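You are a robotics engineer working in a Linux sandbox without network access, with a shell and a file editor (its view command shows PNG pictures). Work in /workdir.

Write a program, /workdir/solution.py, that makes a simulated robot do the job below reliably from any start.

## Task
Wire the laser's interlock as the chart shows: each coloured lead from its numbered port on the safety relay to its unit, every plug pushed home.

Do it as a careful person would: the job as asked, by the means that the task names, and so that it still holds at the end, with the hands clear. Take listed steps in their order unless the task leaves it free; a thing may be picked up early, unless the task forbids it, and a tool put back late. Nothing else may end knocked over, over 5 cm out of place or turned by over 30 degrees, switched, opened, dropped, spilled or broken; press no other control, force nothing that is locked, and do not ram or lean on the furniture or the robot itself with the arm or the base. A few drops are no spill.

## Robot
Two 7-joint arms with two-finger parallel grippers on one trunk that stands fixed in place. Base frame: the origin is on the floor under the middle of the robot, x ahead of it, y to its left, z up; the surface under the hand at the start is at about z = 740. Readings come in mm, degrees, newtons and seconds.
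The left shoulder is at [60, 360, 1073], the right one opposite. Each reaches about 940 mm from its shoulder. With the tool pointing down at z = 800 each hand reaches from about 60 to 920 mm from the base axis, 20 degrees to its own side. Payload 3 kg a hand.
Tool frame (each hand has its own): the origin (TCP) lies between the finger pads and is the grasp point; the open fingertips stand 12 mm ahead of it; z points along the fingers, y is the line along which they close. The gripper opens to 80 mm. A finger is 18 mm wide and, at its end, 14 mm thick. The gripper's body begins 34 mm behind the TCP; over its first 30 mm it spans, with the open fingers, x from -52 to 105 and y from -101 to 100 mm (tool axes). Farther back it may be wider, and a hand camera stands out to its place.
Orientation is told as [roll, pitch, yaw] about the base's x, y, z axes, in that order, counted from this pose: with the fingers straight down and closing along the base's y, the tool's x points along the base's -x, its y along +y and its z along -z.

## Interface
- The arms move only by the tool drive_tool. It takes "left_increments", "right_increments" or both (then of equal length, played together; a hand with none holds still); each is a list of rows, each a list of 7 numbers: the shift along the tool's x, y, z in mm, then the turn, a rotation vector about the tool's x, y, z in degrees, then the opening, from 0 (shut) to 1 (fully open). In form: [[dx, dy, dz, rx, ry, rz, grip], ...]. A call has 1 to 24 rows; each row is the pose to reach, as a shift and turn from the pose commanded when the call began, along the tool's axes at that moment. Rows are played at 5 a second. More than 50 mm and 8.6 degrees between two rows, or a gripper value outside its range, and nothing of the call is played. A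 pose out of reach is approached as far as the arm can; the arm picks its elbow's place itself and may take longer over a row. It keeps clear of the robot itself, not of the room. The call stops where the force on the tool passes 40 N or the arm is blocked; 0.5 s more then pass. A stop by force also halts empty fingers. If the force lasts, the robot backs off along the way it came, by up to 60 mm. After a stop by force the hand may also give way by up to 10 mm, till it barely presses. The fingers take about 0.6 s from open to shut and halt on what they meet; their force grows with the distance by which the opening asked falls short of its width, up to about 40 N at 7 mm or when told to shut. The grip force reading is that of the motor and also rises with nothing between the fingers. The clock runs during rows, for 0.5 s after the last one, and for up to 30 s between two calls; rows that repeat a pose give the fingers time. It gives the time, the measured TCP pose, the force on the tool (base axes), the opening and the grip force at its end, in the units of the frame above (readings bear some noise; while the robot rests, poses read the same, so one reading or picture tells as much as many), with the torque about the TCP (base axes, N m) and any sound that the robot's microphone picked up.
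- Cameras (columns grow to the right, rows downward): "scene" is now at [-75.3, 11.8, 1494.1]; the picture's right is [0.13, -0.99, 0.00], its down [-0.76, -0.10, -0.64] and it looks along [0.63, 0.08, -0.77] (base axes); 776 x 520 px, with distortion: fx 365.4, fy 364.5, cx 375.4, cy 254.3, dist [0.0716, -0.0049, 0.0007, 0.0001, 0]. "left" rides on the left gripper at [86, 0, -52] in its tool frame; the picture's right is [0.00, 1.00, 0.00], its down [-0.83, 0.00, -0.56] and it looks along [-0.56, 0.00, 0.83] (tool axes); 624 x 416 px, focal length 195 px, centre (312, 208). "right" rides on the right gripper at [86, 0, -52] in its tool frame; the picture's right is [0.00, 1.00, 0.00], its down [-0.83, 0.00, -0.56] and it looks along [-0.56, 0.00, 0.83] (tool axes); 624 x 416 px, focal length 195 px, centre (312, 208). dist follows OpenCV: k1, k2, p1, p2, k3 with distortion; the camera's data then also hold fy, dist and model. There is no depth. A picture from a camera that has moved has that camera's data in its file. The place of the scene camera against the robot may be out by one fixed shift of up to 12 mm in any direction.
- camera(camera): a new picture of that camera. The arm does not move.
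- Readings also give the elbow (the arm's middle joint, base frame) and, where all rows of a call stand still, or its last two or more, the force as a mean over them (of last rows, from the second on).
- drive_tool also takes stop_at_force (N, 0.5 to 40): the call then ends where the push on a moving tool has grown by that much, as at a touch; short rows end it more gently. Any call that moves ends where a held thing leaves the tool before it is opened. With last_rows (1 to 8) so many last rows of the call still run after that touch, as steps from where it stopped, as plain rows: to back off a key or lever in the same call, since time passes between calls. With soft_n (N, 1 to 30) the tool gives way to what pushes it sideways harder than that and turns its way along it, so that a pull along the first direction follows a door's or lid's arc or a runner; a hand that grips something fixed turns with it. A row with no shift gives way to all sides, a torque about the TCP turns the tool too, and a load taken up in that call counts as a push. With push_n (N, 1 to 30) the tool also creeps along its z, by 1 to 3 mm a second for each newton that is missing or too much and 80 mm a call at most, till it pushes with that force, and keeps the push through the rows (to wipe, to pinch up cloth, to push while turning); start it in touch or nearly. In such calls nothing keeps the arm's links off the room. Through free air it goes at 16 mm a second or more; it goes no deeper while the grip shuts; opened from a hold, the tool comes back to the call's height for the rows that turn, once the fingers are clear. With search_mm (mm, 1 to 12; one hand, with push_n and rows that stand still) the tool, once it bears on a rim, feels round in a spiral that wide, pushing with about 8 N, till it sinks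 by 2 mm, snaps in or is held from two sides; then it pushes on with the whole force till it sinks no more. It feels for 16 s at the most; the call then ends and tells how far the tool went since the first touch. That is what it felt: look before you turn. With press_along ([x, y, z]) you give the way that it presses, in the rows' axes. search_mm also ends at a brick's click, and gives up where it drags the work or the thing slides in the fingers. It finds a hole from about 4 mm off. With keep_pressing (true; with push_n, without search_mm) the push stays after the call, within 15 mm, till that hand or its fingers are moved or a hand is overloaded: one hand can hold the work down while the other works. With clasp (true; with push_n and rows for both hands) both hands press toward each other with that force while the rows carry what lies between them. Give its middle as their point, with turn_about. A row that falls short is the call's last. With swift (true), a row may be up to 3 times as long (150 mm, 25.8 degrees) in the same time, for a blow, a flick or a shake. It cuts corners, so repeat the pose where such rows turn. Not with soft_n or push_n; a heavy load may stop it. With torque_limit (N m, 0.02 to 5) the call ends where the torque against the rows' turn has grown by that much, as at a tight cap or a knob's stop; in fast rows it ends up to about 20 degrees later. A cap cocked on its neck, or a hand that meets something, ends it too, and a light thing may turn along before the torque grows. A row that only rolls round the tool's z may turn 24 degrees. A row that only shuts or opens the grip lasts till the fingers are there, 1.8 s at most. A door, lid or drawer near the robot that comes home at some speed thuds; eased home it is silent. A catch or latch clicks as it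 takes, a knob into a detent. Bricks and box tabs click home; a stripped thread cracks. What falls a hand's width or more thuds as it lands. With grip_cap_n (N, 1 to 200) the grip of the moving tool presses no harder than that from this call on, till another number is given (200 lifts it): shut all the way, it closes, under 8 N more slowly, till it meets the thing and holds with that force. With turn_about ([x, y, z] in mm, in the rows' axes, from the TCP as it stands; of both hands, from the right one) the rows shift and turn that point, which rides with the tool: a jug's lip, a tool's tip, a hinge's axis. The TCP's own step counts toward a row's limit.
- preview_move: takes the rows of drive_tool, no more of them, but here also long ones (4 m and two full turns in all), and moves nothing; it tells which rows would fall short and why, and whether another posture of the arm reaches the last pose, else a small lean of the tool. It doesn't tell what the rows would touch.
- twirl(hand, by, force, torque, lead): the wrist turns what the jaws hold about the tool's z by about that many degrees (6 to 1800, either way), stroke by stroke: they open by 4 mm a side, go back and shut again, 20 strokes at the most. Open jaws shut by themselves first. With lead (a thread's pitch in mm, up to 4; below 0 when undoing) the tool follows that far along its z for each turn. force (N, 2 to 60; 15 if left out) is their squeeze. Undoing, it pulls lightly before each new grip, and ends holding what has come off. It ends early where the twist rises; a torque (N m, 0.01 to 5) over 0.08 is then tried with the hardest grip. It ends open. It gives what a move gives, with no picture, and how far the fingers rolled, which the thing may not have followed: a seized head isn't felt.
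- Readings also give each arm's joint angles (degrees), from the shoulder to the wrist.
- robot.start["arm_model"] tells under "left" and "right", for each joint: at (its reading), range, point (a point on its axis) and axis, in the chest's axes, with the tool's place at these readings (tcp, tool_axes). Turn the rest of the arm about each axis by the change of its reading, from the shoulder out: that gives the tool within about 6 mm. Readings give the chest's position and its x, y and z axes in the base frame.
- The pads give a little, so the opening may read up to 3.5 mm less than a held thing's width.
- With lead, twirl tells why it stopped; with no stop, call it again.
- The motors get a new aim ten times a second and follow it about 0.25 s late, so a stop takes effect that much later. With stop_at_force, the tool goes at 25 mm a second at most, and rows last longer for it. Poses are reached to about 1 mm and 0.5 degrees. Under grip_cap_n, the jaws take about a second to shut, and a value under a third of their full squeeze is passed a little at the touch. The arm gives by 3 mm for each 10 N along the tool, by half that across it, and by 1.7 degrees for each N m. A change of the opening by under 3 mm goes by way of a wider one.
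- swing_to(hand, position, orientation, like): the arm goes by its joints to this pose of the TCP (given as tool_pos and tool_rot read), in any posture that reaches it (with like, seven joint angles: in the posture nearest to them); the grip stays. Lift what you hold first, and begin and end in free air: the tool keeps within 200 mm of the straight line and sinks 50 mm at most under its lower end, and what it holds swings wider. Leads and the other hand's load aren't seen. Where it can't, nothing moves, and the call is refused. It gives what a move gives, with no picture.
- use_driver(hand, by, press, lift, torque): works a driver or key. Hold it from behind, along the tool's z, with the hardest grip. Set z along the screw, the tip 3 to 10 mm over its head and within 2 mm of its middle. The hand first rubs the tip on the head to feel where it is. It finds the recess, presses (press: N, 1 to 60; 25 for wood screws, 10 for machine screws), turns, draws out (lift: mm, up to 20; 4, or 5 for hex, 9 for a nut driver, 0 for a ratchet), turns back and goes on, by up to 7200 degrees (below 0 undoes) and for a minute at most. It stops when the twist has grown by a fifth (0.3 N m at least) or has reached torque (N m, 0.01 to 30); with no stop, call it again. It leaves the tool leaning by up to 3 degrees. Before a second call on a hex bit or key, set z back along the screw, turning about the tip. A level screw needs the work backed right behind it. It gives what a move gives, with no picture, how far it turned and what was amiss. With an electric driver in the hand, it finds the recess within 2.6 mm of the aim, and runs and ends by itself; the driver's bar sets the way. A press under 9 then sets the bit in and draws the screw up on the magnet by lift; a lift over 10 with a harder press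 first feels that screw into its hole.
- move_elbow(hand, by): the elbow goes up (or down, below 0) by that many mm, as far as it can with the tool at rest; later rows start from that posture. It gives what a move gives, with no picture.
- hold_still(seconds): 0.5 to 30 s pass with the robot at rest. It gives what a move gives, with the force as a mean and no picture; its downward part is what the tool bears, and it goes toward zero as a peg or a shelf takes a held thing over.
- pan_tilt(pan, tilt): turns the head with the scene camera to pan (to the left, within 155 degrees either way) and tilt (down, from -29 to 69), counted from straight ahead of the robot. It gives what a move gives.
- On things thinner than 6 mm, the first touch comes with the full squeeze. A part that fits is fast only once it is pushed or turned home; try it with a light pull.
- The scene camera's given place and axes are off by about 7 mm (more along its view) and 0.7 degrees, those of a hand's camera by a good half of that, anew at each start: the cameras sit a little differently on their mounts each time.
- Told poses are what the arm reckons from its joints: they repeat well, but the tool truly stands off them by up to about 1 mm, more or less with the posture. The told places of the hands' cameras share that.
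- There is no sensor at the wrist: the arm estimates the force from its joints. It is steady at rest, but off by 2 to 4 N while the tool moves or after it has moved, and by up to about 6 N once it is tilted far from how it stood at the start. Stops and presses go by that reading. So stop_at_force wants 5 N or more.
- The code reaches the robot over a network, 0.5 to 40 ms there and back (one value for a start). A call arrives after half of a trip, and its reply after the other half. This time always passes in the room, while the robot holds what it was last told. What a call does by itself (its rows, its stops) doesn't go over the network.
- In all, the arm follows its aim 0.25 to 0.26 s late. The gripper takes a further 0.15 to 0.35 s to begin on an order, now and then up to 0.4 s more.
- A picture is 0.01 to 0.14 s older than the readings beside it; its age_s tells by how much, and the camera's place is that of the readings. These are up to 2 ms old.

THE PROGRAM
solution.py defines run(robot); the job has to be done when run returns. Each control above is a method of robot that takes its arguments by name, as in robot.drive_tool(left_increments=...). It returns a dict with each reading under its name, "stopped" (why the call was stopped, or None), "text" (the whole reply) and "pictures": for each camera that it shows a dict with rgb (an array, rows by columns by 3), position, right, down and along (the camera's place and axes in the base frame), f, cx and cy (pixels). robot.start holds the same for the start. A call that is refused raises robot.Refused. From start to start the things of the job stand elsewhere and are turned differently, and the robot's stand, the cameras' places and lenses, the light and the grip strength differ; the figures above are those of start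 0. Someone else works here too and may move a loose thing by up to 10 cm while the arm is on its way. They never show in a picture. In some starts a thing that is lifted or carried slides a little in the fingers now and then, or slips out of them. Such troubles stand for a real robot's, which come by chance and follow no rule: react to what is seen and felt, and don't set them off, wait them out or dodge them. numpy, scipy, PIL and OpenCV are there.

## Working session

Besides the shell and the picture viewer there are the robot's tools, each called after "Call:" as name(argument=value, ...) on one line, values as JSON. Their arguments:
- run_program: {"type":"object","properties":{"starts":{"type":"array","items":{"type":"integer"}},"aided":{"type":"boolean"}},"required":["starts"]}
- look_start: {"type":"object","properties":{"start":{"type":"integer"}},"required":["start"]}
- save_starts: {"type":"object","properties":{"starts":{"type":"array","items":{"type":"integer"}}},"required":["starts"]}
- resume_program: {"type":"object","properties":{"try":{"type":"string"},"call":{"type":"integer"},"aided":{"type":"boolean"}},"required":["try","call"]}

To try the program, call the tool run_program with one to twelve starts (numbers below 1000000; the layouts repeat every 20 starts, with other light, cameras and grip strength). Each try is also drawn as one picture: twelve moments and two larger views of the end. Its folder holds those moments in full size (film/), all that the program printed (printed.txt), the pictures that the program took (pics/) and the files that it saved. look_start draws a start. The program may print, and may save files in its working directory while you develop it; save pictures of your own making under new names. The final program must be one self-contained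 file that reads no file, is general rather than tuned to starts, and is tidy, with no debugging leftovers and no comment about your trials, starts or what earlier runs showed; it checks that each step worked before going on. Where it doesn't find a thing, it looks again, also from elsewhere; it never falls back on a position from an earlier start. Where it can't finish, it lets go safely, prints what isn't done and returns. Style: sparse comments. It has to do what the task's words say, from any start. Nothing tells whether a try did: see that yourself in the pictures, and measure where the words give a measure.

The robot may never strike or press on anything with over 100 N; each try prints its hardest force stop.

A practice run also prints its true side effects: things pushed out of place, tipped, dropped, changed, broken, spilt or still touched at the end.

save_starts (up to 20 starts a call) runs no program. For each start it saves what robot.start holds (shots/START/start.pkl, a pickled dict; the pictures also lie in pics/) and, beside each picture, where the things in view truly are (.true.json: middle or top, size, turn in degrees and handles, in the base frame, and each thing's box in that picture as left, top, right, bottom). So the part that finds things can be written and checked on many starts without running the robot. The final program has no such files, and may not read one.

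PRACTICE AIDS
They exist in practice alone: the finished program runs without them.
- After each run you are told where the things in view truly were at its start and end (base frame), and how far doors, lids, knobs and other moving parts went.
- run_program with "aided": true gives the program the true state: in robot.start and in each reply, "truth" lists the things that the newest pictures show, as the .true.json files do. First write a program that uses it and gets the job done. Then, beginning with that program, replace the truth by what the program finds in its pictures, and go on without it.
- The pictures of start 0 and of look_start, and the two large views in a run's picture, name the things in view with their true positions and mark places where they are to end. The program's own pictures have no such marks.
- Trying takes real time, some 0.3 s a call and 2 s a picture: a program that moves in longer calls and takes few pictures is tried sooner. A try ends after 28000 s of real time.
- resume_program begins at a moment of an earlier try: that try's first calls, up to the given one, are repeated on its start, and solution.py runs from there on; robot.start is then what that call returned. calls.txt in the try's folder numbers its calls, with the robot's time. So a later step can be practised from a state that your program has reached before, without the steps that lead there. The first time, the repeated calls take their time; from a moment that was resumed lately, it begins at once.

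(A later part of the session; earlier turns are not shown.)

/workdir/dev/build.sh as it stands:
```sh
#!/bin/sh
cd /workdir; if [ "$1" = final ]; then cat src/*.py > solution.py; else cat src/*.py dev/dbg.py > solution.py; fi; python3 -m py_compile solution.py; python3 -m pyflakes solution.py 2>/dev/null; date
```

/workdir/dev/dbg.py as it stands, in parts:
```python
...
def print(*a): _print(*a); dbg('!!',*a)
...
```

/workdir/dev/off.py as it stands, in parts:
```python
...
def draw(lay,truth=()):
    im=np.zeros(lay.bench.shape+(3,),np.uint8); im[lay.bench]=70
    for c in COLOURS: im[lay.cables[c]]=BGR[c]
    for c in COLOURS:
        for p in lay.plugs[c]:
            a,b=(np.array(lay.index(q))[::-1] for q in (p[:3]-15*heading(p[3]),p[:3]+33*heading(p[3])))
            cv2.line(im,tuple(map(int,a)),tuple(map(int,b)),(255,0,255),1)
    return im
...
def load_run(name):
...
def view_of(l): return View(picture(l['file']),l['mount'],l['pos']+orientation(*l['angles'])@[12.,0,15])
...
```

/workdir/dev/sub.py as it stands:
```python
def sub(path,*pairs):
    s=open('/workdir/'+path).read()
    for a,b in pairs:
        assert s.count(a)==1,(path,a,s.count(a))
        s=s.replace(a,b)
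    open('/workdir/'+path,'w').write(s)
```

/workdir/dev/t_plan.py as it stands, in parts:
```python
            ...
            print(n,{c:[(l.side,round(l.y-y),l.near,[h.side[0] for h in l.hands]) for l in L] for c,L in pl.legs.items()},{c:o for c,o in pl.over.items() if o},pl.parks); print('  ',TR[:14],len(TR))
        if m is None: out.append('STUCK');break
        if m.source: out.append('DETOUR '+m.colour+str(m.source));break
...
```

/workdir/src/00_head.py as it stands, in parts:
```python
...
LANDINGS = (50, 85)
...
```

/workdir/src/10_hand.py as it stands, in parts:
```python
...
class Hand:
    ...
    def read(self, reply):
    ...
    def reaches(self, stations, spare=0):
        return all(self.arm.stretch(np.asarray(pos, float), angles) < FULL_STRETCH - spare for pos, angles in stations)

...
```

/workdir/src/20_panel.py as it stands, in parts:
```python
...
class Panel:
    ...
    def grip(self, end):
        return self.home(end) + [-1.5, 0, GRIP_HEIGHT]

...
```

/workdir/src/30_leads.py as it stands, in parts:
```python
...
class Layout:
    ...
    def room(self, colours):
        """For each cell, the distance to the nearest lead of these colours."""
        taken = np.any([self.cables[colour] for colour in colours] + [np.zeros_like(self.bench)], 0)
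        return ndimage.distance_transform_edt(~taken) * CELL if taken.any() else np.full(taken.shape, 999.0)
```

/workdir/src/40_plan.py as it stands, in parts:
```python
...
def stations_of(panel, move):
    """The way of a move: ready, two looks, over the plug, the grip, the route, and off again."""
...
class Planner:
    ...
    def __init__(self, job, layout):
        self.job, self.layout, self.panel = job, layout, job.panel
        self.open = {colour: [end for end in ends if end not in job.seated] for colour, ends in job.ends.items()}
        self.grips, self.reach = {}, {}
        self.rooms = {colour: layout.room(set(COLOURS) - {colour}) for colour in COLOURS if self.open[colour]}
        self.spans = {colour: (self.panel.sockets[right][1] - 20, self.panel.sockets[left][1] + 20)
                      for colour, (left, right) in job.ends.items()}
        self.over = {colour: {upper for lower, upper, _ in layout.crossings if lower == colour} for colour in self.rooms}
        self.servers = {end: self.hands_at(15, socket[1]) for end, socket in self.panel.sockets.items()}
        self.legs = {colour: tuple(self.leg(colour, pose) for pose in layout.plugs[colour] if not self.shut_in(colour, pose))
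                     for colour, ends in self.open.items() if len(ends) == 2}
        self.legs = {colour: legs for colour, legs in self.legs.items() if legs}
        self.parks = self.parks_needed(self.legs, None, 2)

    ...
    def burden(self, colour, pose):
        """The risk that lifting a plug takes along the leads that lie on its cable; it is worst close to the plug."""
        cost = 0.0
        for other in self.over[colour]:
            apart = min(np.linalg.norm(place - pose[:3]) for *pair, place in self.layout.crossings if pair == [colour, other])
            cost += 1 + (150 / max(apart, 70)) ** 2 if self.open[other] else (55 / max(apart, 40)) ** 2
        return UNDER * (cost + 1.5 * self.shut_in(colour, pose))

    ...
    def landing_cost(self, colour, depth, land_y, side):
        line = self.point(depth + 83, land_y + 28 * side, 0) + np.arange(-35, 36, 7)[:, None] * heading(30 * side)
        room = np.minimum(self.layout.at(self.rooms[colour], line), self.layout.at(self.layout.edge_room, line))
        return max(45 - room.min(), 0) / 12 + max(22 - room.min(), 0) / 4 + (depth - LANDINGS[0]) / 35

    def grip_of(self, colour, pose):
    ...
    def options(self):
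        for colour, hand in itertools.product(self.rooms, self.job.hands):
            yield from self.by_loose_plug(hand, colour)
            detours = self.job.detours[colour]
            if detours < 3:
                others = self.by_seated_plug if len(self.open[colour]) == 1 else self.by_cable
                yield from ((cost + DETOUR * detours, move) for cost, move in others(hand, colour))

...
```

View /workdir/tmp/a.png

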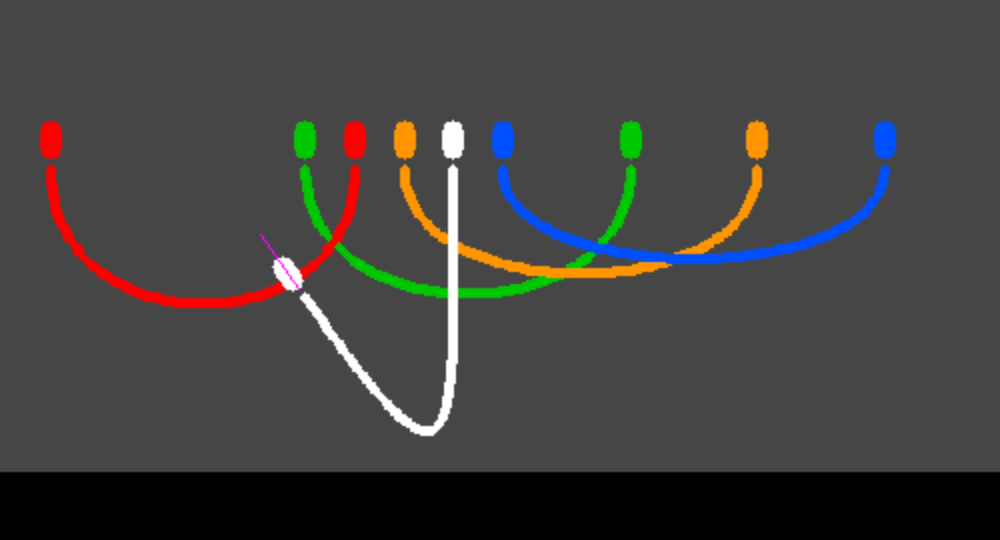

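```bash
cd /workdir; python3 - <<'E'
exec(open('dev/sub.py').read())
sub('src/40_plan.py',("""        return max(45 - room.min(), 0) / 12 + max(22 - room.min(), 0) / 4 + (depth - LANDINGS[0]) / 35
""","""        return max(45 - room.min(), 0) / 12 + max(24 - room[:7].min(), 0) / 4 + (depth - LANDINGS[0]) / 35
"""))
E
dev/build.sh; (timeout 500 python3 dev/t_plan.py 0 1 2 3 4 5 6 7 8 9 > tmp/p1.txt & timeout 500 python3 dev/t_plan.py 10 11 12 13 14 15 16 17 18 19 > tmp/p2.txt; wait); cat tmp/p1.txt tmp/p2.txt
```

```text
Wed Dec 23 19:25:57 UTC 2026
0 645 145 Rb^50/100>(-507) Lg^50/100>1 Lg-DO Lo^85/140>3 Lo-BE Lr-ST Rr-2 Lw^85/80>KE Lw-4 Rb^85/140>5 Lb-SH 6s
1 745 145 Lg^50/100>(433) Lr^50/100>ST Lr-2 Rb^50/100>SH Rb-5 Lg^50/100>DO Lg-1 Lo^85/100>3 Lo-BE Rw^85/60>4!3 Lw-KE 4s
2 595 145 Lr-2 Lr-ST Rg^50/100>(-527) Rb^50/100>SH Rb-5 Rg^50/100>DO Rg-1 Lo^85/100>3 Lo-BE Lw^85/80>KE Lw-4 8s
3 695 95 Lr^50/100>(513) Rw^50/100>4 Lw-KE Rg^50/100>(-387) Lr^50/120>2 Lr-ST!3 Rb^50/140>SH Rb-5 Rg^85/60>DO Rg-1 Lo^85/80>BE Ro-3 5s
4 745 -5 Rg^50/100>(-667) Rb^50/100>5 Rb-SH Lr-ST Lr-2 Rg^50/100>DO Rg-1 Lo^85/100>3 Ro-BE!3 Rw^85/80>4 Rw-KE 4s
5 695 -5 Lo^50/100>(193) Lg^50/100>(413) Lr^50/120>ST Lr-2 Rb^50/100>SH Rb-5 Lg^50/100>DO Rg-1 Lo^85/100>3 Ro-BE!3 Rw^85/80>KE Lw-4 5s
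6 695 45 Lg^50/100>(353) Lb^50/100>5 Rb-SH Lg^50/100>DO Rg-1 Lo^85/100>3 Ro-BE!3 Lr^50/100>ST Lr-2 Rw^85/80>4 Rw-KE 5s
7 795 145 Lo^50/100>(253) Lr-ST Lr-2 Rg^50/100>(-427) Lw^85/100>KE Lw-4 Rb^50/100>SH Rb-5 Rg^85/60>DO Lg-1 Lo^85/100>3 Ro-BE!3 4s
8 695 45 Lr-ST Lr-2 Lb^50/100>(133) Rg^50/100>1 Lg-DO Rb^50/100>5 Rb-SH Lo^85/100>3 Ro-BE!3 Rw^85/80>4 Rw-KE 4s
9 745 -5 Rg^50/100>(-447) Rw^85/100>KE Lw-4 Rb^50/100>SH Rb-5 Rg^85/100>1 Lg-DO Lo^85/100>3 Ro-BE!3 Lr^85/60>ST!17 Lr-2 6s
10 695 95 Lg^50/100>(433) Lr^50/100>ST Lr-2 Rb^50/100>SH Rb-5 Lg^50/100>DO Rg-1 Lo^85/100>3 Lo-BE Rw^85/80>4 Lw-KE 4s
11 695 45 Lr-ST Lr-2 Rw^85/100>KE Lw-4 Lo^50/100>(453) Rb^50/100>(-387) Rb-SH Rb-5 Rg-1!4 Lg-DO Lo^85/100>3 Ro-BE!3 5s
12 645 145 Rg^50/100>(-527) Lb^50/100>5 Lb-SH Lr-ST Rr-2 Rg^50/100>DO Rg-1 Lo^85/100>3 Lo-BE Lw^85/80>KE Lw-4 5s
13 645 95 Lb^50/100>(353) Lg^50/100>1 Lg-DO Lb^50/100>5 Lb-SH Lo^85/100>3 Lo-BE Lr^50/100>ST Lr-2 Rw^85/80>4 Rw-KE 5s
14 645 145 Rg^50/100>(-427) Lr^50/120>ST Lr-2 Rb^50/60>SH Rb-5!2 Lw^50/140>KE Lw-4 Rg^85/100>1 Lg-DO Lo^85/100>3 Lo-BE 6s
15 695 145 Rg^50/100>(-427) Lr^50/100>ST Lr-2 Lw^85/100>KE Lw-4 Rb^50/100>SH Rb-5 Rg^85/100>1 Lg-DO Lo^85/100>3 Lo-BE 5s
16 795 95 Rw^50/100>(-267) Lr-ST Lr-2 Rb^50/120>SH Rb-5 Lg-DO Lg-1 Lo^85/100>3 Ro-BE Rw^85/40>4 Lw-KE 4s
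17 645 195 Rg^50/100>(-647) Lr^50/100>ST Lr-2 Lw^85/100>KE Lw-4 Lb^50/100>SH Rb-5 Rg^85/60>DO Lg-1 Lo^85/100>3 Lo-BE 5s
18 695 95 Lo^50/100>(193) Lg^50/100>(413) Lr^50/120>ST Lr-2 Rb^50/100>SH Rb-5 Lg^50/100>DO Rg-1 Lo^85/100>3 Lo-BE Rw^85/80>4 Lw-KE 4s
19 645 145 Rg^50/100>(-527) Lr^50/100>2 Lr-ST Lb^50/100>SH Rb-5 Rg^50/100>DO Rg-1 Lo^85/100>3 Lo-BE Lw^85/60>4 Lw-KE 7s
```

```bash
cd /workdir; cat > tmp/t1.py <<'E'
src=open('dev/t_plan.py').read()
src=src.replace("        if m is None: out.append","""        if m and m.colour=='red' and len(pl.open['red'])==2:
            seen=set()
            for c,mv in sorted(pl.options(),key=lambda o:o[0]):
                k=(mv.hand.side,mv.socket,mv.pose[1])
                if k not in seen: seen.add(k); print(round(c,1),k,round(mv.grip.cost,1),round(pl.burden(mv.colour,mv.pose),1),mv.hand.reaches(stations_of(pan,mv)))
            im=draw(pl.layout); cv2.imwrite('tmp/a.png',cv2.resize(im[:,300:800],None,fx=2,fy=2))
        if m is None: out.append""")
exec(src)
E
python3 tmp/t1.py 9 | head -20
```

```text
24.6 ('left', 'STOP', np.float64(185.95404497688273)) 17.0 1.3 True
24.6 ('right', 'STOP', np.float64(185.95404497688273)) 17.0 1.3 False
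25.9 ('left', 2, np.float64(67.78217232520116)) 4.0 20.1 True
26.4 ('right', 2, np.float64(67.78217232520116)) 4.0 20.1 False
37.8 ('left', None, np.float64(185.95404497688273)) 17.0 1.3 True
38.9 ('right', None, np.float64(185.95404497688273)) 17.0 1.3 True
43.5 ('left', None, np.float64(67.78217232520116)) 4.0 20.1 True
45.2 ('right', None, np.float64(67.78217232520116)) 4.0 20.1 False
63.2 ('left', None, np.float64(121.14556962025317)) 0.0 2.6 True
63.3 ('left', None, np.float64(129.19620253164558)) 0.0 2.2 True
64.1 ('left', None, np.float64(112.86363636363636)) 0.0 3.4 True
64.5 ('left', None, np.float64(196.9010989010989)) 0.0 1.8 True
64.7 ('left', None, np.float64(196.93548387096774)) 0.0 1.8 True
64.8 ('right', None, np.float64(121.14556962025317)) 0.0 2.6 True
64.9 ('right', None, np.float64(129.19620253164558)) 0.0 2.2 True
65.2 ('left', None, np.float64(107.51219512195122)) 0.0 4.1 True
65.6 ('right', None, np.float64(112.86363636363636)) 0.0 3.4 True
66.5 ('right', None, np.float64(196.9010989010989)) 0.0 1.8 False
66.7 ('right', None, np.float64(107.51219512195122)) 0.0 4.1 True
66.8 ('right', None, np.float64(196.93548387096774)) 0.0 1.8 False
```

View /workdir/tmp/a.png

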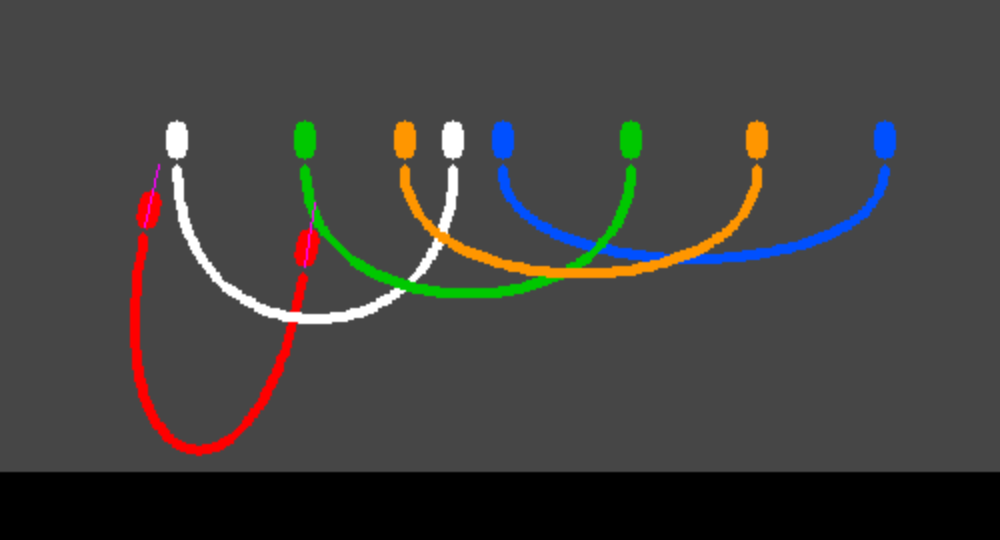

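```bash
cd /workdir; python3 - <<'E'
exec(open('dev/sub.py').read())
sub('src/40_plan.py',("(self.panel.sockets[right][1] - 20, self.panel.sockets[left][1] + 20)","(self.panel.sockets[right][1] - 30, self.panel.sockets[left][1] + 30)"))
E
dev/build.sh; (timeout 500 python3 dev/t_plan.py 0 1 2 3 4 5 6 7 8 9 > tmp/p1.txt & timeout 500 python3 dev/t_plan.py 10 11 12 13 14 15 16 17 18 19 > tmp/p2.txt; wait); cat tmp/p1.txt tmp/p2.txt | grep -E '![0-9][0-9]|![5-9]|STUCK|DETOUR'; cat tmp/p1.txt tmp/p2.txt | awk '{printf "%d ", NF-4}'; for s in 1 2; do (SEED=$s timeout 280 python3 dev/t_plan.py > tmp/q$s.txt &) ; done; sleep 150; cat tmp/q1.txt tmp/q2.txt | grep -E '![0-9][0-9]|![5-9]|STUCK|DETOUR'; cat tmp/q1.txt tmp/q2.txt | awk '{printf "%d ", NF-4}'
```

```text
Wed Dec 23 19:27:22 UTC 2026
11 11 11 12 11 12 11 12 11 12 11 12 11 11 11 11 11 11 12 11 1 745 145 Lg^50/100>DO Lg-1 Lo^85/140>3 Lo-BE Lb^85/140>5!4 Rb-SH Lr^50/100>ST Lr-2 DETOUR whitecable 5s
7 795 145 Lo^50/100>(253) Lr-2 Lr-ST Rb^50/100>(-407) Lo^50/100>3 Ro-BE Rb^85/80>SH Rb-5 Rg^85/140>DO!17 Lg-1 Lw^85/80>4!24 Lw-KE 5s
17 645 195 Rb^50/100>(-447) Lg^50/100>1 Lg-DO Lr^50/100>ST Lr-2 Lo^50/140>3 Lo-BE!14 Rw^85/60>4 Lw-KE Rb^85/140>5 Lb-SH 5s
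5 695 -5 Rw^50/120>4 Rw-KE!2 Lo^50/120>3 Ro-BE Lg^50/100>DO Rg-1!24 Rb^85/80>SH Rb-5 Lr^50/140>2!4 Lr-ST 7s
6 695 45 Lo^50/60>3 Lo-BE Lr^50/100>ST Lr-2 Lg^85/100>DO!18 Rg-1 Rw^85/80>4 Rw-KE Rb^85/80>SH Rb-5 7s
9 745 -5 Rw^50/120>KE Lw-4 Lr^85/100>ST Lr-2 Rg^50/100>(-267)!12 Rb^50/140>SH Rb-5 Rg^85/60>DO Rg-1 Ro^85/80>BE!2 Ro-3 6s
11 10 11 12 11 12 11 12 11 13 10 11 11 12 11 11 12 11 11 11 11 11 11 11 11 10 10 12 11 11 11 10 11 12 11 11 11 11 12 11 
```

Call:
run_program(starts=[56,40,43,45,47,48,51,52], aided=true)

```text
start 56: the program ran to its end; ended at 616 s after 400 calls; force stops 0; side effects: none; picture: runs/022_start56/film.png
truly, at the start (base frame, mm): green lead middle [519.0, -24.0, 742.0]; green plug middle [627.0, 46.0, 747.0], turned -85.0 degrees; green plug middle [637.0, -74.0, 747.0], turned -85.0 degrees; red lead middle [584.0, 220.0, 744.0]; red plug middle [698.0, 279.0, 747.0], turned -90.0 degrees; red plug middle [696.0, 158.0, 747.0], turned -91.0 degrees; orange lead middle [551.0, 409.0, 743.0]; orange plug middle [674.0, 445.0, 747.0], turned -102.0 degrees; orange plug middle [650.0, 327.0, 747.0], turned -102.0 degrees; white lead middle [615.0, -184.0, 743.0]; white plug middle [732.0, -132.0, 747.0], turned -94.0 degrees; white plug middle [724.0, -252.0, 747.0], turned -94.0 degrees; blue lead middle [622.0, 136.0, 743.0]; blue plug middle [729.0, 207.0, 747.0], turned -84.0 degrees; blue plug middle [741.0, 88.0, 747.0], turned -84.0 degrees
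truly, at the end (base frame, mm): green lead middle [684.0, 47.0, 758.0]; green plug middle [779.0, 169.0, 780.0], turned -90.0 degrees; green plug middle [779.0, -75.0, 780.0], turned -90.0 degrees; red lead middle [681.0, 244.0, 759.0]; red plug middle [779.0, 360.0, 780.0], turned -90.0 degrees; red plug middle [779.0, 132.0, 780.0], turned -90.0 degrees; orange lead middle [689.0, -37.0, 760.0]; orange plug middle [779.0, 95.0, 780.0], turned -90.0 degrees; orange plug middle [780.0, -170.0, 780.0], turned -90.0 degrees; white lead middle [676.0, 162.0, 761.0]; white plug middle [779.0, 265.0, 780.0], turned -90.0 degrees; white plug middle [779.0, 58.0, 780.0], turned -90.0 degrees; blue lead middle [695.0, -121.0, 764.0]; blue plug middle [779.0, 21.0, 780.0], turned -90.0 degrees; blue plug middle [779.0, -265.0, 779.0], turned -90.0 degrees
All leads are wired as the chart shows.

start 40: the program ran to its end; ended at 992 s after 604 calls; force stops 0; side effects: none; picture: runs/022_start40/film.png
truly, at the start (base frame, mm): green lead middle [382.0, -32.0, 743.0]; green plug middle [502.0, 12.0, 747.0], turned -98.0 degrees; green plug middle [485.0, -107.0, 747.0], turned -98.0 degrees; red lead middle [435.0, 242.0, 743.0]; red plug middle [527.0, 332.0, 747.0], turned -74.0 degrees; red plug middle [560.0, 216.0, 747.0], turned -74.0 degrees; orange lead middle [372.0, 377.0, 742.0]; orange plug middle [499.0, 398.0, 747.0], turned -109.0 degrees; orange plug middle [460.0, 284.0, 747.0], turned -109.0 degrees; white lead middle [476.0, -218.0, 743.0]; white plug middle [593.0, -164.0, 747.0], turned -93.0 degrees; white plug middle [586.0, -284.0, 747.0], turned -93.0 degrees; blue lead middle [471.0, 80.0, 743.0]; blue plug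 middle [580.0, 143.0, 747.0], turned -86.0 degrees; blue plug middle [589.0, 23.0, 747.0], turned -86.0 degrees
truly, at the end (base frame, mm): green lead middle [534.0, 98.0, 758.0]; green plug middle [629.0, 219.0, 780.0], turned -90.0 degrees; green plug middle [629.0, -25.0, 780.0], turned -90.0 degrees; red lead middle [531.0, 296.0, 759.0]; red plug middle [629.0, 410.0, 780.0], turned -90.0 degrees; red plug middle [629.0, 182.0, 780.0], turned -90.0 degrees; orange lead middle [538.0, 14.0, 761.0]; orange plug middle [629.0, 145.0, 780.0], turned -90.0 degrees; orange plug middle [630.0, -120.0, 780.0], turned -90.0 degrees; white lead middle [527.0, 211.0, 760.0]; white plug middle [629.0, 315.0, 780.0], turned -90.0 degrees; white plug middle [629.0, 108.0, 780.0], turned -90.0 degrees; blue lead middle [546.0, -70.0, 760.0]; blue plug middle [629.0, 71.0, 780.0], turned -90.0 degrees; blue plug middle [630.0, -215.0, 780.0], turned -91.0 degrees
All leads are wired as the chart shows.

start 43: the program ran to its end; ended at 759 s after 476 calls; force stops 0; side effects: none; picture: runs/022_start43/film.png
truly, at the start (base frame, mm): green lead middle [524.0, -115.0, 743.0]; green plug middle [637.0, -55.0, 747.0], turned -90.0 degrees; green plug middle [637.0, -175.0, 747.0], turned -90.0 degrees; red lead middle [489.0, 181.0, 743.0]; red plug middle [587.0, 264.0, 747.0], turned -78.0 degrees; red plug middle [613.0, 147.0, 747.0], turned -78.0 degrees; orange lead middle [430.0, 325.0, 743.0]; orange plug middle [558.0, 331.0, 747.0], turned -115.0 degrees; orange plug middle [507.0, 222.0, 747.0], turned -115.0 degrees; white lead middle [546.0, -349.0, 743.0]; white plug middle [630.0, -252.0, 747.0], turned -69.0 degrees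; white plug middle [673.0, -364.0, 747.0], turned -69.0 degrees; blue lead middle [534.0, 29.0, 743.0]; blue plug middle [640.0, 102.0, 747.0], turned -83.0 degrees; blue plug middle [654.0, -17.0, 747.0], turned -83.0 degrees; wiring chart middle [940.0, 85.0, 873.0], turned -79.0 degrees
truly, at the end (base frame, mm): green lead middle [585.0, 48.0, 757.0]; green plug middle [679.0, 169.0, 780.0], turned -90.0 degrees; green plug middle [680.0, -75.0, 780.0], turned -90.0 degrees; red lead middle [581.0, 246.0, 759.0]; red plug middle [679.0, 360.0, 780.0], turned -90.0 degrees; red plug middle [679.0, 132.0, 780.0], turned -90.0 degrees; orange lead middle [589.0, -37.0, 760.0]; orange plug middle [679.0, 95.0, 780.0], turned -90.0 degrees; orange plug middle [680.0, -170.0, 780.0], turned -90.0 degrees; white lead middle [576.0, 160.0, 760.0]; white plug middle [679.0, 265.0, 779.0], turned -91.0 degrees; white plug middle [679.0, 58.0, 780.0], turned -90.0 degrees; blue lead middle [594.0, -121.0, 766.0]; blue plug middle [679.0, 21.0, 780.0], turned -89.0 degrees; blue plug middle [679.0, -264.0, 780.0], turned -91.0 degrees
All leads are wired as the chart shows.

start 45: the program ran to its end; ended at 713 s after 464 calls; force stops 0; side effects: none; picture: runs/022_start45/film.png
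truly, at the start (base frame, mm): green lead middle [416.0, -128.0, 742.0]; green plug middle [535.0, -72.0, 747.0], turned -91.0 degrees; green plug middle [522.0, -197.0, 747.0], turned -95.0 degrees; red lead middle [443.0, 53.0, 745.0]; red plug middle [573.0, 81.0, 747.0], turned -104.0 degrees; red plug middle [528.0, -47.0, 748.0], turned -113.0 degrees; orange lead middle [489.0, 239.0, 743.0]; orange plug middle [618.0, 239.0, 747.0], turned -118.0 degrees; orange plug middle [562.0, 133.0, 747.0], turned -118.0 degrees; white lead middle [439.0, -428.0, 743.0]; white plug middle [529.0, -338.0, 747.0], turned -73.0 degrees; white plug middle [564.0, -452.0, 747.0], turned -73.0 degrees; blue lead middle [499.0, -48.0, 744.0]; blue plug middle [609.0, 18.0, 747.0], turned -87.0 degrees; blue plug middle [615.0, -102.0, 747.0], turned -87.0 degrees
truly, at the end (base frame, mm): green lead middle [584.0, -52.0, 758.0]; green plug middle [679.0, 69.0, 780.0], turned -90.0 degrees; green plug middle [679.0, -175.0, 780.0], turned -90.0 degrees; red lead middle [580.0, 146.0, 759.0]; red plug middle [679.0, 260.0, 780.0], turned -89.0 degrees; red plug middle [679.0, 32.0, 780.0], turned -90.0 degrees; orange lead middle [588.0, -135.0, 763.0]; orange plug middle [679.0, -5.0, 780.0], turned -90.0 degrees; orange plug middle [680.0, -270.0, 780.0], turned -90.0 degrees; white lead middle [577.0, 61.0, 758.0]; white plug middle [679.0, 165.0, 780.0], turned -90.0 degrees; white plug middle [679.0, -42.0, 780.0], turned -90.0 degrees; blue lead middle [596.0, -221.0, 762.0]; blue plug middle [679.0, -79.0, 780.0], turned -89.0 degrees; blue plug middle [680.0, -365.0, 780.0], turned -90.0 degrees
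All leads are wired as the chart shows.

start 47: the program ran to its end; ended at 809 s after 506 calls; force stops 0; side effects: none; picture: runs/022_start47/film.png
truly, at the start (base frame, mm): green lead middle [599.0, -100.0, 745.0]; green plug middle [692.0, -15.0, 747.0], turned -75.0 degrees; green plug middle [725.0, -130.0, 747.0], turned -77.0 degrees; red lead middle [567.0, 225.0, 743.0]; red plug middle [654.0, 321.0, 747.0], turned -73.0 degrees; red plug middle [692.0, 205.0, 747.0], turned -69.0 degrees; orange lead middle [515.0, 352.0, 742.0]; orange plug middle [649.0, 386.0, 747.0], turned -102.0 degrees; orange plug middle [593.0, 245.0, 748.0], turned -117.0 degrees; white lead middle [595.0, -146.0, 743.0]; white plug middle [695.0, -67.0, 747.0], turned -79.0 degrees; white plug middle [718.0, -185.0, 747.0], turned -79.0 degrees; blue lead middle [600.0, 79.0, 743.0]; blue plug middle [708.0, 148.0, 747.0], turned -85.0 degrees; blue plug middle [718.0, 28.0, 747.0], turned -85.0 degrees
truly, at the end (base frame, mm): green lead middle [684.0, 96.0, 759.0]; green plug middle [779.0, 219.0, 780.0], turned -90.0 degrees; green plug middle [779.0, -24.0, 780.0], turned -90.0 degrees; red lead middle [681.0, 296.0, 759.0]; red plug middle [779.0, 410.0, 780.0], turned -90.0 degrees; red plug middle [779.0, 182.0, 780.0], turned -90.0 degrees; orange lead middle [688.0, 14.0, 760.0]; orange plug middle [779.0, 145.0, 779.0], turned -89.0 degrees; orange plug middle [779.0, -120.0, 780.0], turned -90.0 degrees; white lead middle [677.0, 213.0, 757.0]; white plug middle [779.0, 315.0, 780.0], turned -90.0 degrees; white plug middle [779.0, 108.0, 780.0], turned -90.0 degrees; blue lead middle [698.0, -72.0, 758.0]; blue plug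 middle [779.0, 71.0, 780.0], turned -90.0 degrees; blue plug middle [780.0, -215.0, 780.0], turned -90.0 degrees
no room for the fingers at the orange plug
All leads are wired as the chart shows.

start 48: the program ran to its end; ended at 727 s after 473 calls; force stops 0; side effects: none; picture: runs/022_start48/film.png
truly, at the start (base frame, mm): green lead middle [476.0, -194.0, 743.0]; green plug middle [564.0, -99.0, 747.0], turned -70.0 degrees; green plug middle [602.0, -217.0, 747.0], turned -72.0 degrees; red lead middle [497.0, 178.0, 743.0]; red plug middle [617.0, 223.0, 747.0], turned -97.0 degrees; red plug middle [602.0, 104.0, 747.0], turned -97.0 degrees; orange lead middle [519.0, 332.0, 743.0]; orange plug middle [621.0, 410.0, 747.0], turned -81.0 degrees; orange plug middle [640.0, 291.0, 747.0], turned -81.0 degrees; white lead middle [491.0, -358.0, 743.0]; white plug middle [600.0, -289.0, 747.0], turned -86.0 degrees; white plug middle [609.0, -409.0, 747.0], turned -86.0 degrees; blue lead middle [529.0, -53.0, 743.0]; blue plug middle [644.0, 4.0, 747.0], turned -92.0 degrees; blue plug middle [641.0, -116.0, 747.0], turned -91.0 degrees
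truly, at the end (base frame, mm): green lead middle [584.0, -2.0, 758.0]; green plug middle [679.0, 119.0, 780.0], turned -90.0 degrees; green plug middle [680.0, -125.0, 780.0], turned -90.0 degrees; red lead middle [581.0, 196.0, 759.0]; red plug middle [679.0, 310.0, 780.0], turned -90.0 degrees; red plug middle [679.0, 82.0, 780.0], turned -90.0 degrees; orange lead middle [588.0, -87.0, 761.0]; orange plug middle [679.0, 45.0, 779.0], turned -90.0 degrees; orange plug middle [679.0, -220.0, 780.0], turned -89.0 degrees; white lead middle [577.0, 111.0, 759.0]; white plug middle [679.0, 215.0, 780.0], turned -90.0 degrees; white plug middle [679.0, 8.0, 780.0], turned -90.0 degrees; blue lead middle [597.0, -172.0, 759.0]; blue plug middle [679.0, -29.0, 780.0], turned -90.0 degrees; blue plug middle [680.0, -315.0, 780.0], turned -90.0 degrees
All leads are wired as the chart shows.

start 51: the program ran to its end; ended at 764 s after 484 calls; force stops 0; side effects: none; picture: runs/022_start51/film.png
truly, at the start (base frame, mm): green lead middle [424.0, -22.0, 742.0]; green plug middle [542.0, 30.0, 747.0], turned -93.0 degrees; green plug middle [531.0, -92.0, 748.0], turned -95.0 degrees; red lead middle [475.0, 161.0, 743.0]; red plug middle [587.0, 223.0, 747.0], turned -89.0 degrees; red plug middle [590.0, 103.0, 747.0], turned -89.0 degrees; orange lead middle [443.0, 316.0, 743.0]; orange plug middle [544.0, 396.0, 747.0], turned -79.0 degrees; orange plug middle [566.0, 278.0, 747.0], turned -79.0 degrees; white lead middle [487.0, -328.0, 743.0]; white plug middle [599.0, -267.0, 747.0], turned -90.0 degrees; white plug middle [600.0, -387.0, 747.0], turned -90.0 degrees; blue lead middle [525.0, -45.0, 743.0]; blue plug middle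 [632.0, 27.0, 747.0], turned -83.0 degrees; blue plug middle [644.0, -93.0, 747.0], turned -84.0 degrees
truly, at the end (base frame, mm): green lead middle [584.0, -3.0, 759.0]; green plug middle [679.0, 119.0, 780.0], turned -90.0 degrees; green plug middle [680.0, -125.0, 780.0], turned -90.0 degrees; red lead middle [581.0, 196.0, 759.0]; red plug middle [679.0, 310.0, 780.0], turned -90.0 degrees; red plug middle [679.0, 82.0, 780.0], turned -90.0 degrees; orange lead middle [587.0, -86.0, 760.0]; orange plug middle [679.0, 45.0, 780.0], turned -89.0 degrees; orange plug middle [679.0, -219.0, 779.0], turned -91.0 degrees; white lead middle [577.0, 111.0, 759.0]; white plug middle [679.0, 215.0, 780.0], turned -90.0 degrees; white plug middle [679.0, 8.0, 779.0], turned -90.0 degrees; blue lead middle [597.0, -172.0, 760.0]; blue plug middle [679.0, -29.0, 780.0], turned -89.0 degrees; blue plug middle [680.0, -315.0, 780.0], turned -90.0 degrees
no room for the fingers at the green plug
All leads are wired as the chart shows.

start 52: the program ran to its end; ended at 723 s after 460 calls; force stops 0; side effects: none; picture: runs/022_start52/film.png
truly, at the start (base frame, mm): green lead middle [401.0, -89.0, 743.0]; green plug middle [495.0, -3.0, 747.0], turned -76.0 degrees; green plug middle [525.0, -119.0, 747.0], turned -76.0 degrees; red lead middle [438.0, 251.0, 743.0]; red plug middle [540.0, 328.0, 747.0], turned -81.0 degrees; red plug middle [559.0, 210.0, 747.0], turned -81.0 degrees; orange lead middle [463.0, 447.0, 743.0]; orange plug middle [559.0, 532.0, 747.0], turned -76.0 degrees; orange plug middle [588.0, 416.0, 747.0], turned -76.0 degrees; white lead middle [395.0, -247.0, 743.0]; white plug middle [509.0, -188.0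, 747.0], turned -91.0 degrees; white plug middle [507.0, -308.0, 747.0], turned -91.0 degrees; blue lead middle [444.0, 95.0, 743.0]; blue plug middle [552.0, 164.0, 747.0], turned -85.0 degrees; blue plug middle [562.0, 44.0, 747.0], turned -85.0 degrees
truly, at the end (base frame, mm): green lead middle [533.0, 98.0, 760.0]; green plug middle [629.0, 220.0, 780.0], turned -91.0 degrees; green plug middle [629.0, -24.0, 779.0], turned -90.0 degrees; red lead middle [531.0, 296.0, 759.0]; red plug middle [629.0, 410.0, 780.0], turned -90.0 degrees; red plug middle [629.0, 182.0, 780.0], turned -90.0 degrees; orange lead middle [539.0, 15.0, 760.0]; orange plug middle [629.0, 145.0, 780.0], turned -90.0 degrees; orange plug middle [630.0, -120.0, 780.0], turned -90.0 degrees; white lead middle [527.0, 212.0, 757.0]; white plug middle [629.0, 315.0, 780.0], turned -90.0 degrees; white plug middle [629.0, 108.0, 780.0], turned -90.0 degrees; blue lead middle [547.0, -72.0, 758.0]; blue plug middle [629.0, 71.0, 780.0], turned -90.0 degrees; blue plug middle [629.0, -215.0, 780.0], turned -90.0 degrees
All leads are wired as the chart shows.
```

```bash
cd /workdir; grep -E 'SEE|MOVE|!!|INSPECT|OFF|END' runs/022_start40/dbg.txt | cut -c1-260; for s in 47 51; do echo == $s; grep -B4 -A4 '!! no' runs/022_start$s/dbg.txt | cut -c1-260; done; grep -h INSPECT runs/022_*/dbg.txt | cut -c1-200
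```

```text
 47   69    OFF [ 0.  -0.2 -3.3] [-0.8  0.  -0.1] F [ 1.2  1.6 -0.6] [106.1 -27.8 -82.9 134.7 -31.1  58.6  44.2]
 50   71 SEE {'red': [(-124, 185, 15), (-91, 69, 15)], 'orange': [(-192, 140, -19), (-153, 254, -18)], 'green': [(-166, -252, -8), (-149, -134, -7)], 'blue': [(-72, -3, 4), (-62, -124, 3)], 'white': [(-65, -430, -3), (-58, -310, -2)]} {'red': {'orange'}, 'blue
 50   71 MOVE left green [-166.7 -252.9    7.3] -9 -> [-95.  353.3  45. ] hoist 453 at 50  grip 0.0 cpu 1.0
 51   77    OFF [1.  1.2 2. ] [-0.3  0.3  0.2] F [1.8 1.4 0.4] [ 40.9 -57.  -63.7 140.  -50.1  80.1   4.9]
 66   98    OFF [-1.7  2.  -0.7] [-0.1 -0.2  0.2] F [ 1.5 -1.8 -0.1] [-48.   24.1  93.1 120.2 -53.9  53.1  72.5]
 82  131 SEE {'red': [(-90, 69, 14), (-124, 185, 16)], 'orange': [(-153, 254, -18), (-192, 140, -18)], 'green': [(-145, 463, 22), (-91, 350, 13)], 'blue': [(-62, -123, 3), (-72, -2, 3)], 'white': [(-58, -310, -3), (-65, -430, -4)]} {'red': {'orange'}} parks 0
 82  131 MOVE left blue [-72.1  -2.7   7.3] 4 -> port 5 hoist -174 at 50  grip 0.0 cpu 0.5
 83  135    OFF [0.  2.8 0.6] [0. 0. 0.] F [ 2.8  1.5 -0.7] [ 82.  -36.  -52.3 141.6 -21.3  74.   46. ]
115  184    OFF [ 0.1  2.3 -2. ] [-0.5  0.2  0.3] F [1.3 0.3 0.7] [ 75.9  -5.5 -54.9 136.1  -3.9  52.2  23.6]
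116  186    OFF [-1.  -3.1  0.1] [ 0.1 -0.1 -0.5] F [ 1.8  2.7 -0.1] [ 71.1  14.5 -54.6 125.2  17.8  59.2   5.9]
118  186 SEE {'red': [(-124, 185, 15), (-91, 69, 15)], 'orange': [(-192, 140, -19), (-153, 254, -19)], 'green': [(-145, 462, 21), (-91, 350, 13)], 'blue': [(-174, -209, -47)], 'white': [(-65, -430, -4), (-58, -310, -2)]} {'red': {'orange'}} parks 0
118  186 MOVE left blue [-175.  -209.4    7.3] -47 -> unit of port 5   grip 0.0 cpu 0.5
119  192    OFF [ 2.8  0.5 -1. ] [-0.   0.2  0.3] F [1.6 0.7 0. ] [ 32.8 -45.  -60.4 141.3 -40.6  70.7  -2.8]
151  241 SEE {'red': [(-124, 185, 15), (-90, 69, 15)], 'orange': [(-153, 254, -18), (-191, 140, -19)], 'green': [(-145, 462, 21), (-91, 350, 12)], 'white': [(-64, -430, -4), (-57, -310, -2)]} {'red': {'orange'}, 'white': {'blue'}} parks 0
151  241 MOVE left green [-91.4 350.6   7.3] 13 -> unit of port 1 hoist -70 at 50  grip 0.0 cpu 0.5
179  297    OFF [2.8 0.4 0.6] [0. 0. 0.] F [ 1.  -1.   0.4] [ 15.2  25.8  23.  116.7 -54.1  29.3  80.8]
188  309 SEE {'red': [(-91, 68, 14), (-125, 184, 15)], 'orange': [(-154, 253, -18), (-192, 139, -19)], 'green': [(-127, -56, 20)], 'white': [(-65, -430, -3), (-58, -310, -3)]} {'red': {'orange'}, 'white': {'blue'}} parks 0
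188  309 MOVE right green [-127.9  -56.7    7.3] 20 -> port 1   grip 0.0 cpu 0.4
222  363 SEE {'red': [(-92, 68, 15), (-125, 184, 15)], 'orange': [(-192, 139, -19), (-153, 253, -18)], 'white': [(-65, -431, -4), (-57, -311, -3)]} {'red': {'orange'}, 'white': {'blue'}} parks 0
222  363 MOVE left orange [-153.7  253.6    7.3] -18 -> port 3 hoist -100 at 85  grip 0.0 cpu 0.4
257  426    OFF [-1.  -2.3  0.5] [-0.  -0.2 -0.3] F [ 3.4  2.5 -2.5] [-57.2  41.3  81.5 123.3 -38.7  68.1  46.9]
259  427 SEE {'red': [(-91, 69, 15), (-124, 185, 16)], 'orange': [(-177, -150, -49)], 'white': [(-65, -431, -4), (-57, -310, -3)]} {'white': {'blue'}} parks 0
259  427 MOVE left orange [-177.3 -150.4    7.3] -49 -> unit of port 3   grip 0.0 cpu 0.4
293  479 SEE {'red': [(-91, 69, 15), (-124, 185, 16)], 'white': [(-64, -431, -4), (-56, -311, -3)]} {'white': {'blue'}} parks 0
293  479 MOVE left red [-124.3  185.7    7.3] 16 -> unit of port 2 hoist 167 at 50  grip 0.0 cpu 0.3
328  534 SEE {'red': [(-140, 155, -30)], 'white': [(-64, -431, -3), (-58, -310, -4)]} {'white': {'blue'}} parks 0
328  534 MOVE left red [-140.   155.     7.3] -30 -> port 2   grip 0.0 cpu 0.2
361  581 SEE {'white': [(-64, -431, -4), (-57, -310, -4)]} {'white': {'blue'}} parks 0
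361  581 MOVE right white [ -64.9 -431.2    7.3] -4 -> port 4 hoist 42 at 85  grip 0.8 cpu 1.1
398  640 SEE {'white': [(-152, 83, 34)]} {} parks 0
398  640 MOVE left white [-152.7   83.2    7.3] 34 -> unit of port 4   grip 2.3 cpu 0.1
439  698 INSPECT {'u2': 2.9, 'p2': 2.0, 'p3': 2.2, 'u3': 0.8, 'p1': 1.6, 'u1': 0.9, 'p5': 1.8, 'u5': 0.5, 'u4': 1.4, 'p4': 0.6}
489  792    OFF [-1.8 -0.5 -1.7] [-0.4  0.2  0.3] F [ 0.3 -0.3  0.3] [  4.5 -27.2 -37.8 144.1 -18.7  59.8 -20.1]
490  796    OFF [ 1.1 -1.2 -2.6] [-0.2  0.1 -0.2] F [1.4 0.9 0. ] [  4.4  -0.7  24.  134.2   0.3  46.6  28.5]
493  799 INSPECT {'u2': 3.0, 'p2': 3.1, 'p3': 3.6, 'u3': 0.9, 'p1': 2.4, 'u1': 0.9, 'p5': 3.0, 'u5': 0.6, 'u4': 2.2, 'p4': 1.9}
495  804    OFF [ 3.6 -0.5 -1. ] [0.2 0.1 0.1] F [ 1.5  1.1 -1.4] [-25.4 -20.9  -9.3 143.8  -3.8  57.1 -32. ]
515  841    OFF [-0.5 -2.7 -0.2] [-0.4  0.2 -0.5] F [1.5 0.8 1.8] [ 133.   -49.9 -122.3  125.1 -101.6   35.8   83.3]
572  942    OFF [-2.1 -1.7 -0.6] [0.2 0.  0.1] F [0.1 2.  0.4] [ -0.5  -1.6  28.9 134.9   1.4  46.4  27.4]
575  945 INSPECT {'u2': 2.4, 'p2': 1.9, 'p3': 2.5, 'u3': 1.8, 'p1': 1.8, 'u1': 0.9, 'p5': 1.7, 'u5': 0.8, 'u4': 1.5, 'p4': 0.6}
584  963    OFF [ 2.1 -1.4  0.1] [ 0.1 -0.   0. ] F [ 2.8 -0.1 -0.6] [  0.   15.7  21.7 133.3 -59.8  16.2  75.6]
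602  988 INSPECT {'u2': 2.1, 'p2': 2.4, 'p3': 2.0, 'u3': 1.4, 'p1': 1.7, 'u1': 1.1, 'p5': 1.7, 'u5': 0.4, 'u4': 1.1, 'p4': 0.6}
604  992    OFF [ 1.6 -1.7 -3. ] [ 0.5 -0.2  0.3] F [1.7 3.9 0.8] [ -6.6 -23.4 -27.6 144.  -11.9  57.6 -26.2]
604  992 !! All leads are wired as the chart shows.
604  992 END 10 MB 235
== 47
415  651    OFF [ 1.3 -1.3 -3.7] [-0.3 -0.1 -0.3] F [ 0.6  1.5 -0.4] [  3.8   9.   14.1 121.2  -1.1  54.9  18.7]
418  653 SEE {'orange': [(-136, -94, -28)]} {} parks 0
418  653 MOVE right orange [-136.6  -94.6    7.3] -28 -> unit of port 3   grip 6.6 cpu 0.1
426  664    close [-138.2  -98.3   11.7] [-19.8 -10. ] best 15.9 [  0.  -25.  -49.8] 39.5 9.0 truth []
426  664 !! no room for the fingers at the orange plug
436  676 SEE {'orange': [(-136, -94, -27)]} {} parks 0
436  676 MOVE right orange [-136.9  -94.4    7.3] -28 -> unit of port 3   grip 6.4 cpu 0.1
444  687    close [-138.4  -98.    11.4] [-19.8  -9.9] best 6.6 [  0.  -25.  -49.8] 39.5 9.0 truth []
449  694    play r {'stop_at_force': 8} [-146.5  -94.8   22.3] F [-0.3  0.  -0.4] gap 39.6 []
== 51
116  166 SEE {'orange': [(-156, 349, 10), (-134, 231, 11)], 'green': [(-159, -14, -2), (-168, -137, -6)], 'blue': [(-67, -19, 7), (-56, -139, 5)], 'white': [(-100, -313, 0), (-100, -433, 0)]} {'blue': {'green'}} parks 1
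116  166 MOVE right green [-159.7  -14.6    7.3] -3 -> [ -95.  -527.6   45. ] hoist -627 at 50  grip 1.6 cpu 0.4
119  175    swing right [500.   29.9 980. ] max x 500 (ends 500 499) min z 874
125  180    close [-158.4  -14.9    7.3] [-3.8  0. ] best 26.2 [  0.  -25.   -3.8] 26.0 1.5 truth [(array([ 1.6,  0.6, -0.3]), -3.0, 90)]
125  180 !! no room for the fingers at the green plug
135  192 SEE {'orange': [(-155, 349, 10), (-134, 231, 12)], 'green': [(-159, -14, -3), (-168, -136, -5)], 'blue': [(-67, -20, 6), (-55, -139, 5)], 'white': [(-100, -313, 0), (-99, -433, 0)]} {'blue': {'green'}} parks 1
135  192 MOVE right green [-159.3  -14.4    7.3] -3 -> [ -95.  -527.6   45. ] hoist -627 at 50  grip 2.1 cpu 0.4
143  204    close [-158.5  -15.     7.3] [-3.9  0. ] best 26.1 [  0.  -25.   -3.9] 26.0 1.5 truth [(array([ 1.7,  0.7, -0.3]), -3.0, 90)]
148  209    play r {'stop_at_force': 8} [-159.4  -15.    18.5] F [-0.6  0.6  2.5] gap 30.2 ["stopped in row 6 (right hand): the force on the tool changed by as much as was asked; the commanded pose now lies on the row's lin"]
439  698 INSPECT {'u2': 2.9, 'p2': 2.0, 'p3': 2.2, 'u3': 0.8, 'p1': 1.6, 'u1': 0.9, 'p5': 1.8, 'u5': 0.5, 'u4': 1.4, 'p4': 0.6}
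493  799 INSPECT {'u2': 3.0, 'p2': 3.1, 'p3': 3.6, 'u3': 0.9, 'p1': 2.4, 'u1': 0.9, 'p5': 3.0, 'u5': 0.6, 'u4': 2.2, 'p4': 1.9}
575  945 INSPECT {'u2': 2.4, 'p2': 1.9, 'p3': 2.5, 'u3': 1.8, 'p1': 1.8, 'u1': 0.9, 'p5': 1.7, 'u5': 0.8, 'u4': 1.5, 'p4': 0.6}
602  988 INSPECT {'u2': 2.1, 'p2': 2.4, 'p3': 2.0, 'u3': 1.4, 'p1': 1.7, 'u1': 1.1, 'p5': 1.7, 'u5': 0.4, 'u4': 1.1, 'p4': 0.6}
447  709 INSPECT {'u2': 0.2, 'p2': 1.4, 'p3': 2.2, 'u3': 0.9, 'p1': 0.0, 'u1': 0.5, 'p5': 0.9, 'u5': -0.3, 'u4': 0.1, 'p4': -0.2}
473  754 INSPECT {'u2': -0.1, 'p2': 1.2, 'p3': 1.4, 'u3': 1.5, 'p1': 0.2, 'u1': 1.0, 'p5': 0.1, 'u5': 0.3, 'u4': -0.0, 'p4': -0.6}
462  709 INSPECT {'u2': -1.0, 'p2': 0.5, 'p3': 0.5, 'u3': 0.3, 'p1': -0.9, 'u1': 0.2, 'p5': 0.1, 'u5': -0.4, 'u4': -1.9, 'p4': -1.1}
478  754 INSPECT {'u2': 0.6, 'p2': 0.5, 'p3': 1.9, 'u3': 1.2, 'p1': 0.2, 'u1': 1.0, 'p5': 0.4, 'u5': 0.6, 'u4': -0.2, 'p4': -0.5}
504  804 INSPECT {'u2': 0.6, 'p2': 0.8, 'p3': 1.1, 'u3': 1.4, 'p1': 0.3, 'u1': 1.1, 'p5': 0.8, 'u5': 0.6, 'u4': -0.5, 'p4': -0.2}
436  665 INSPECT {'u2': 0.8, 'p2': 1.7, 'p3': 2.2, 'u3': 1.2, 'p1': 0.9, 'u1': 0.4, 'p5': 1.0, 'u5': 0.3, 'u4': 0.1, 'p4': 0.0}
471  723 INSPECT {'u2': 0.7, 'p2': 1.8, 'p3': 2.4, 'u3': 0.8, 'p1': 1.0, 'u1': 0.1, 'p5': 0.7, 'u5': -0.2, 'u4': 0.0, 'p4': -0.1}
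456  714 INSPECT {'u2': 0.4, 'p2': 0.9, 'p3': 1.7, 'u3': 1.0, 'p1': 0.5, 'u1': 0.3, 'p5': 0.7, 'u5': -0.2, 'u4': -0.5, 'p4': 0.2}
482  760 INSPECT {'u2': 0.5, 'p2': 0.8, 'p3': 1.9, 'u3': 1.2, 'p1': 0.3, 'u1': 0.2, 'p5': 0.7, 'u5': -0.2, 'u4': -0.8, 'p4': 0.1}
432  676 INSPECT {'u2': 0.3, 'p2': 1.1, 'p3': 1.8, 'u3': 0.8, 'p1': -0.4, 'u1': 1.2, 'p5': 0.7, 'u5': 0.6, 'u4': -0.9, 'p4': -0.8}
458  718 INSPECT {'u2': 0.7, 'p2': 0.9, 'p3': 1.4, 'u3': 0.7, 'p1': -0.0, 'u1': 0.9, 'p5': 0.4, 'u5': 0.2, 'u4': -0.6, 'p4': -1.1}
398  612 INSPECT {'u2': 0.6, 'p2': 1.4, 'p3': 1.6, 'u3': 0.2, 'p1': 0.8, 'u1': -0.2, 'p5': 0.8, 'u5': 0.1, 'u4': -0.0, 'p4': -0.2}
```

```bash
cd /workdir; cat dev/t_insp.py; ls runs | tr '\n' ' '; cat > tmp/t2.py <<'E'
exec(open('dev/off.py').read())
log,pan=load_run('022_start40')
L=[l for l in log if l['tag']=='inspect']
ims=[]
for l in L[:3]:
    v=view_of(l); 
    im=cv2.imread(l['file']); ims.append(cv2.resize(im[60:260,150:480],None,fx=3,fy=3,interpolation=cv2.INTER_CUBIC))
    print(l['side'],l['mount'],l['pos'])
cv2.imwrite('tmp/a.png',np.vstack(ims[:2]))
E
python3 tmp/t2.py
```

```text
exec(open('/workdir/dev/off.py').read())
import collections
COL={1:'green','DOOR':'green',2:'red','STOP':'red',3:'orange','BEACON':'orange',4:'white','KEY':'white',5:'blue','SHUTTER':'blue'}
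R=collections.defaultdict(list)
for r in sys.argv[1:]:
    log,P=load_run(r); I=[l for l in log if l['tag']=='inspect'][-3:]
    for l in I:
        lead=lead_of(l,P)
        for e,s in P.sockets.items():
            if abs(s[1]-l['pos'][1])<100:
                home=s+[SEATED_DEPTH-GRIP_BACK,0,0]; pose,m=fit_plug([lead],COL[e],[*home-[2,0,0],0,0],[0,1,3],(3.0,1.2))
                R[COL[e]].append((home[0]-pose[0],pose[1]-home[1],pose[3],m))
                if home[0]-pose[0]>1.5 or abs(pose[3])>4 or m<.8: print(r,e,np.round(R[COL[e]][-1],2).tolist())
for c,v in R.items(): print(c,len(v),'mean',np.mean(v,0),'sd',np.std(v,0))
002_start0 003_start0 004_start0 005_start0 005_start1 005_start10 005_start16 005_start19 005_start4 005_start5 005_start7 006_start0 006_start16 006_start5 007_start0 008_start0 009_start0 010_start11 010_start2 010_start8 011_start0 011_start11 011_start13 011_start8 012_start1 012_start14 012_start15 012_start17 012_start3 012_start5 012_start7 012_start9 013_start1 013_start12 013_start17 013_start18 013_start6 013_start7 014_start21 014_start22 014_start24 014_start26 014_start29 014_start30 014_start36 014_start39 015_start36 016_start36 017_start36 018_start36 019_start36 020_start0 020_start10 020_start13 020_start16 020_start3 020_start8 021_start0 021_start10 021_start13 021_start3 022_start40 022_start43 022_start45 022_start47 022_start48 022_start51 022_start52 022_start56 left [-0.8 -0.7  1.5 -0.1 -0.1  0.3] [623.8 317.6 904.9]
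left [-0.8 -0.7  1.5 -0.1 -0.1  0.3] [625.1 126.6 904.7]
right [-2.3  0.6 -4.9 -0.3  0.2  0.1] [ 625.6 -119.   906.9]
```

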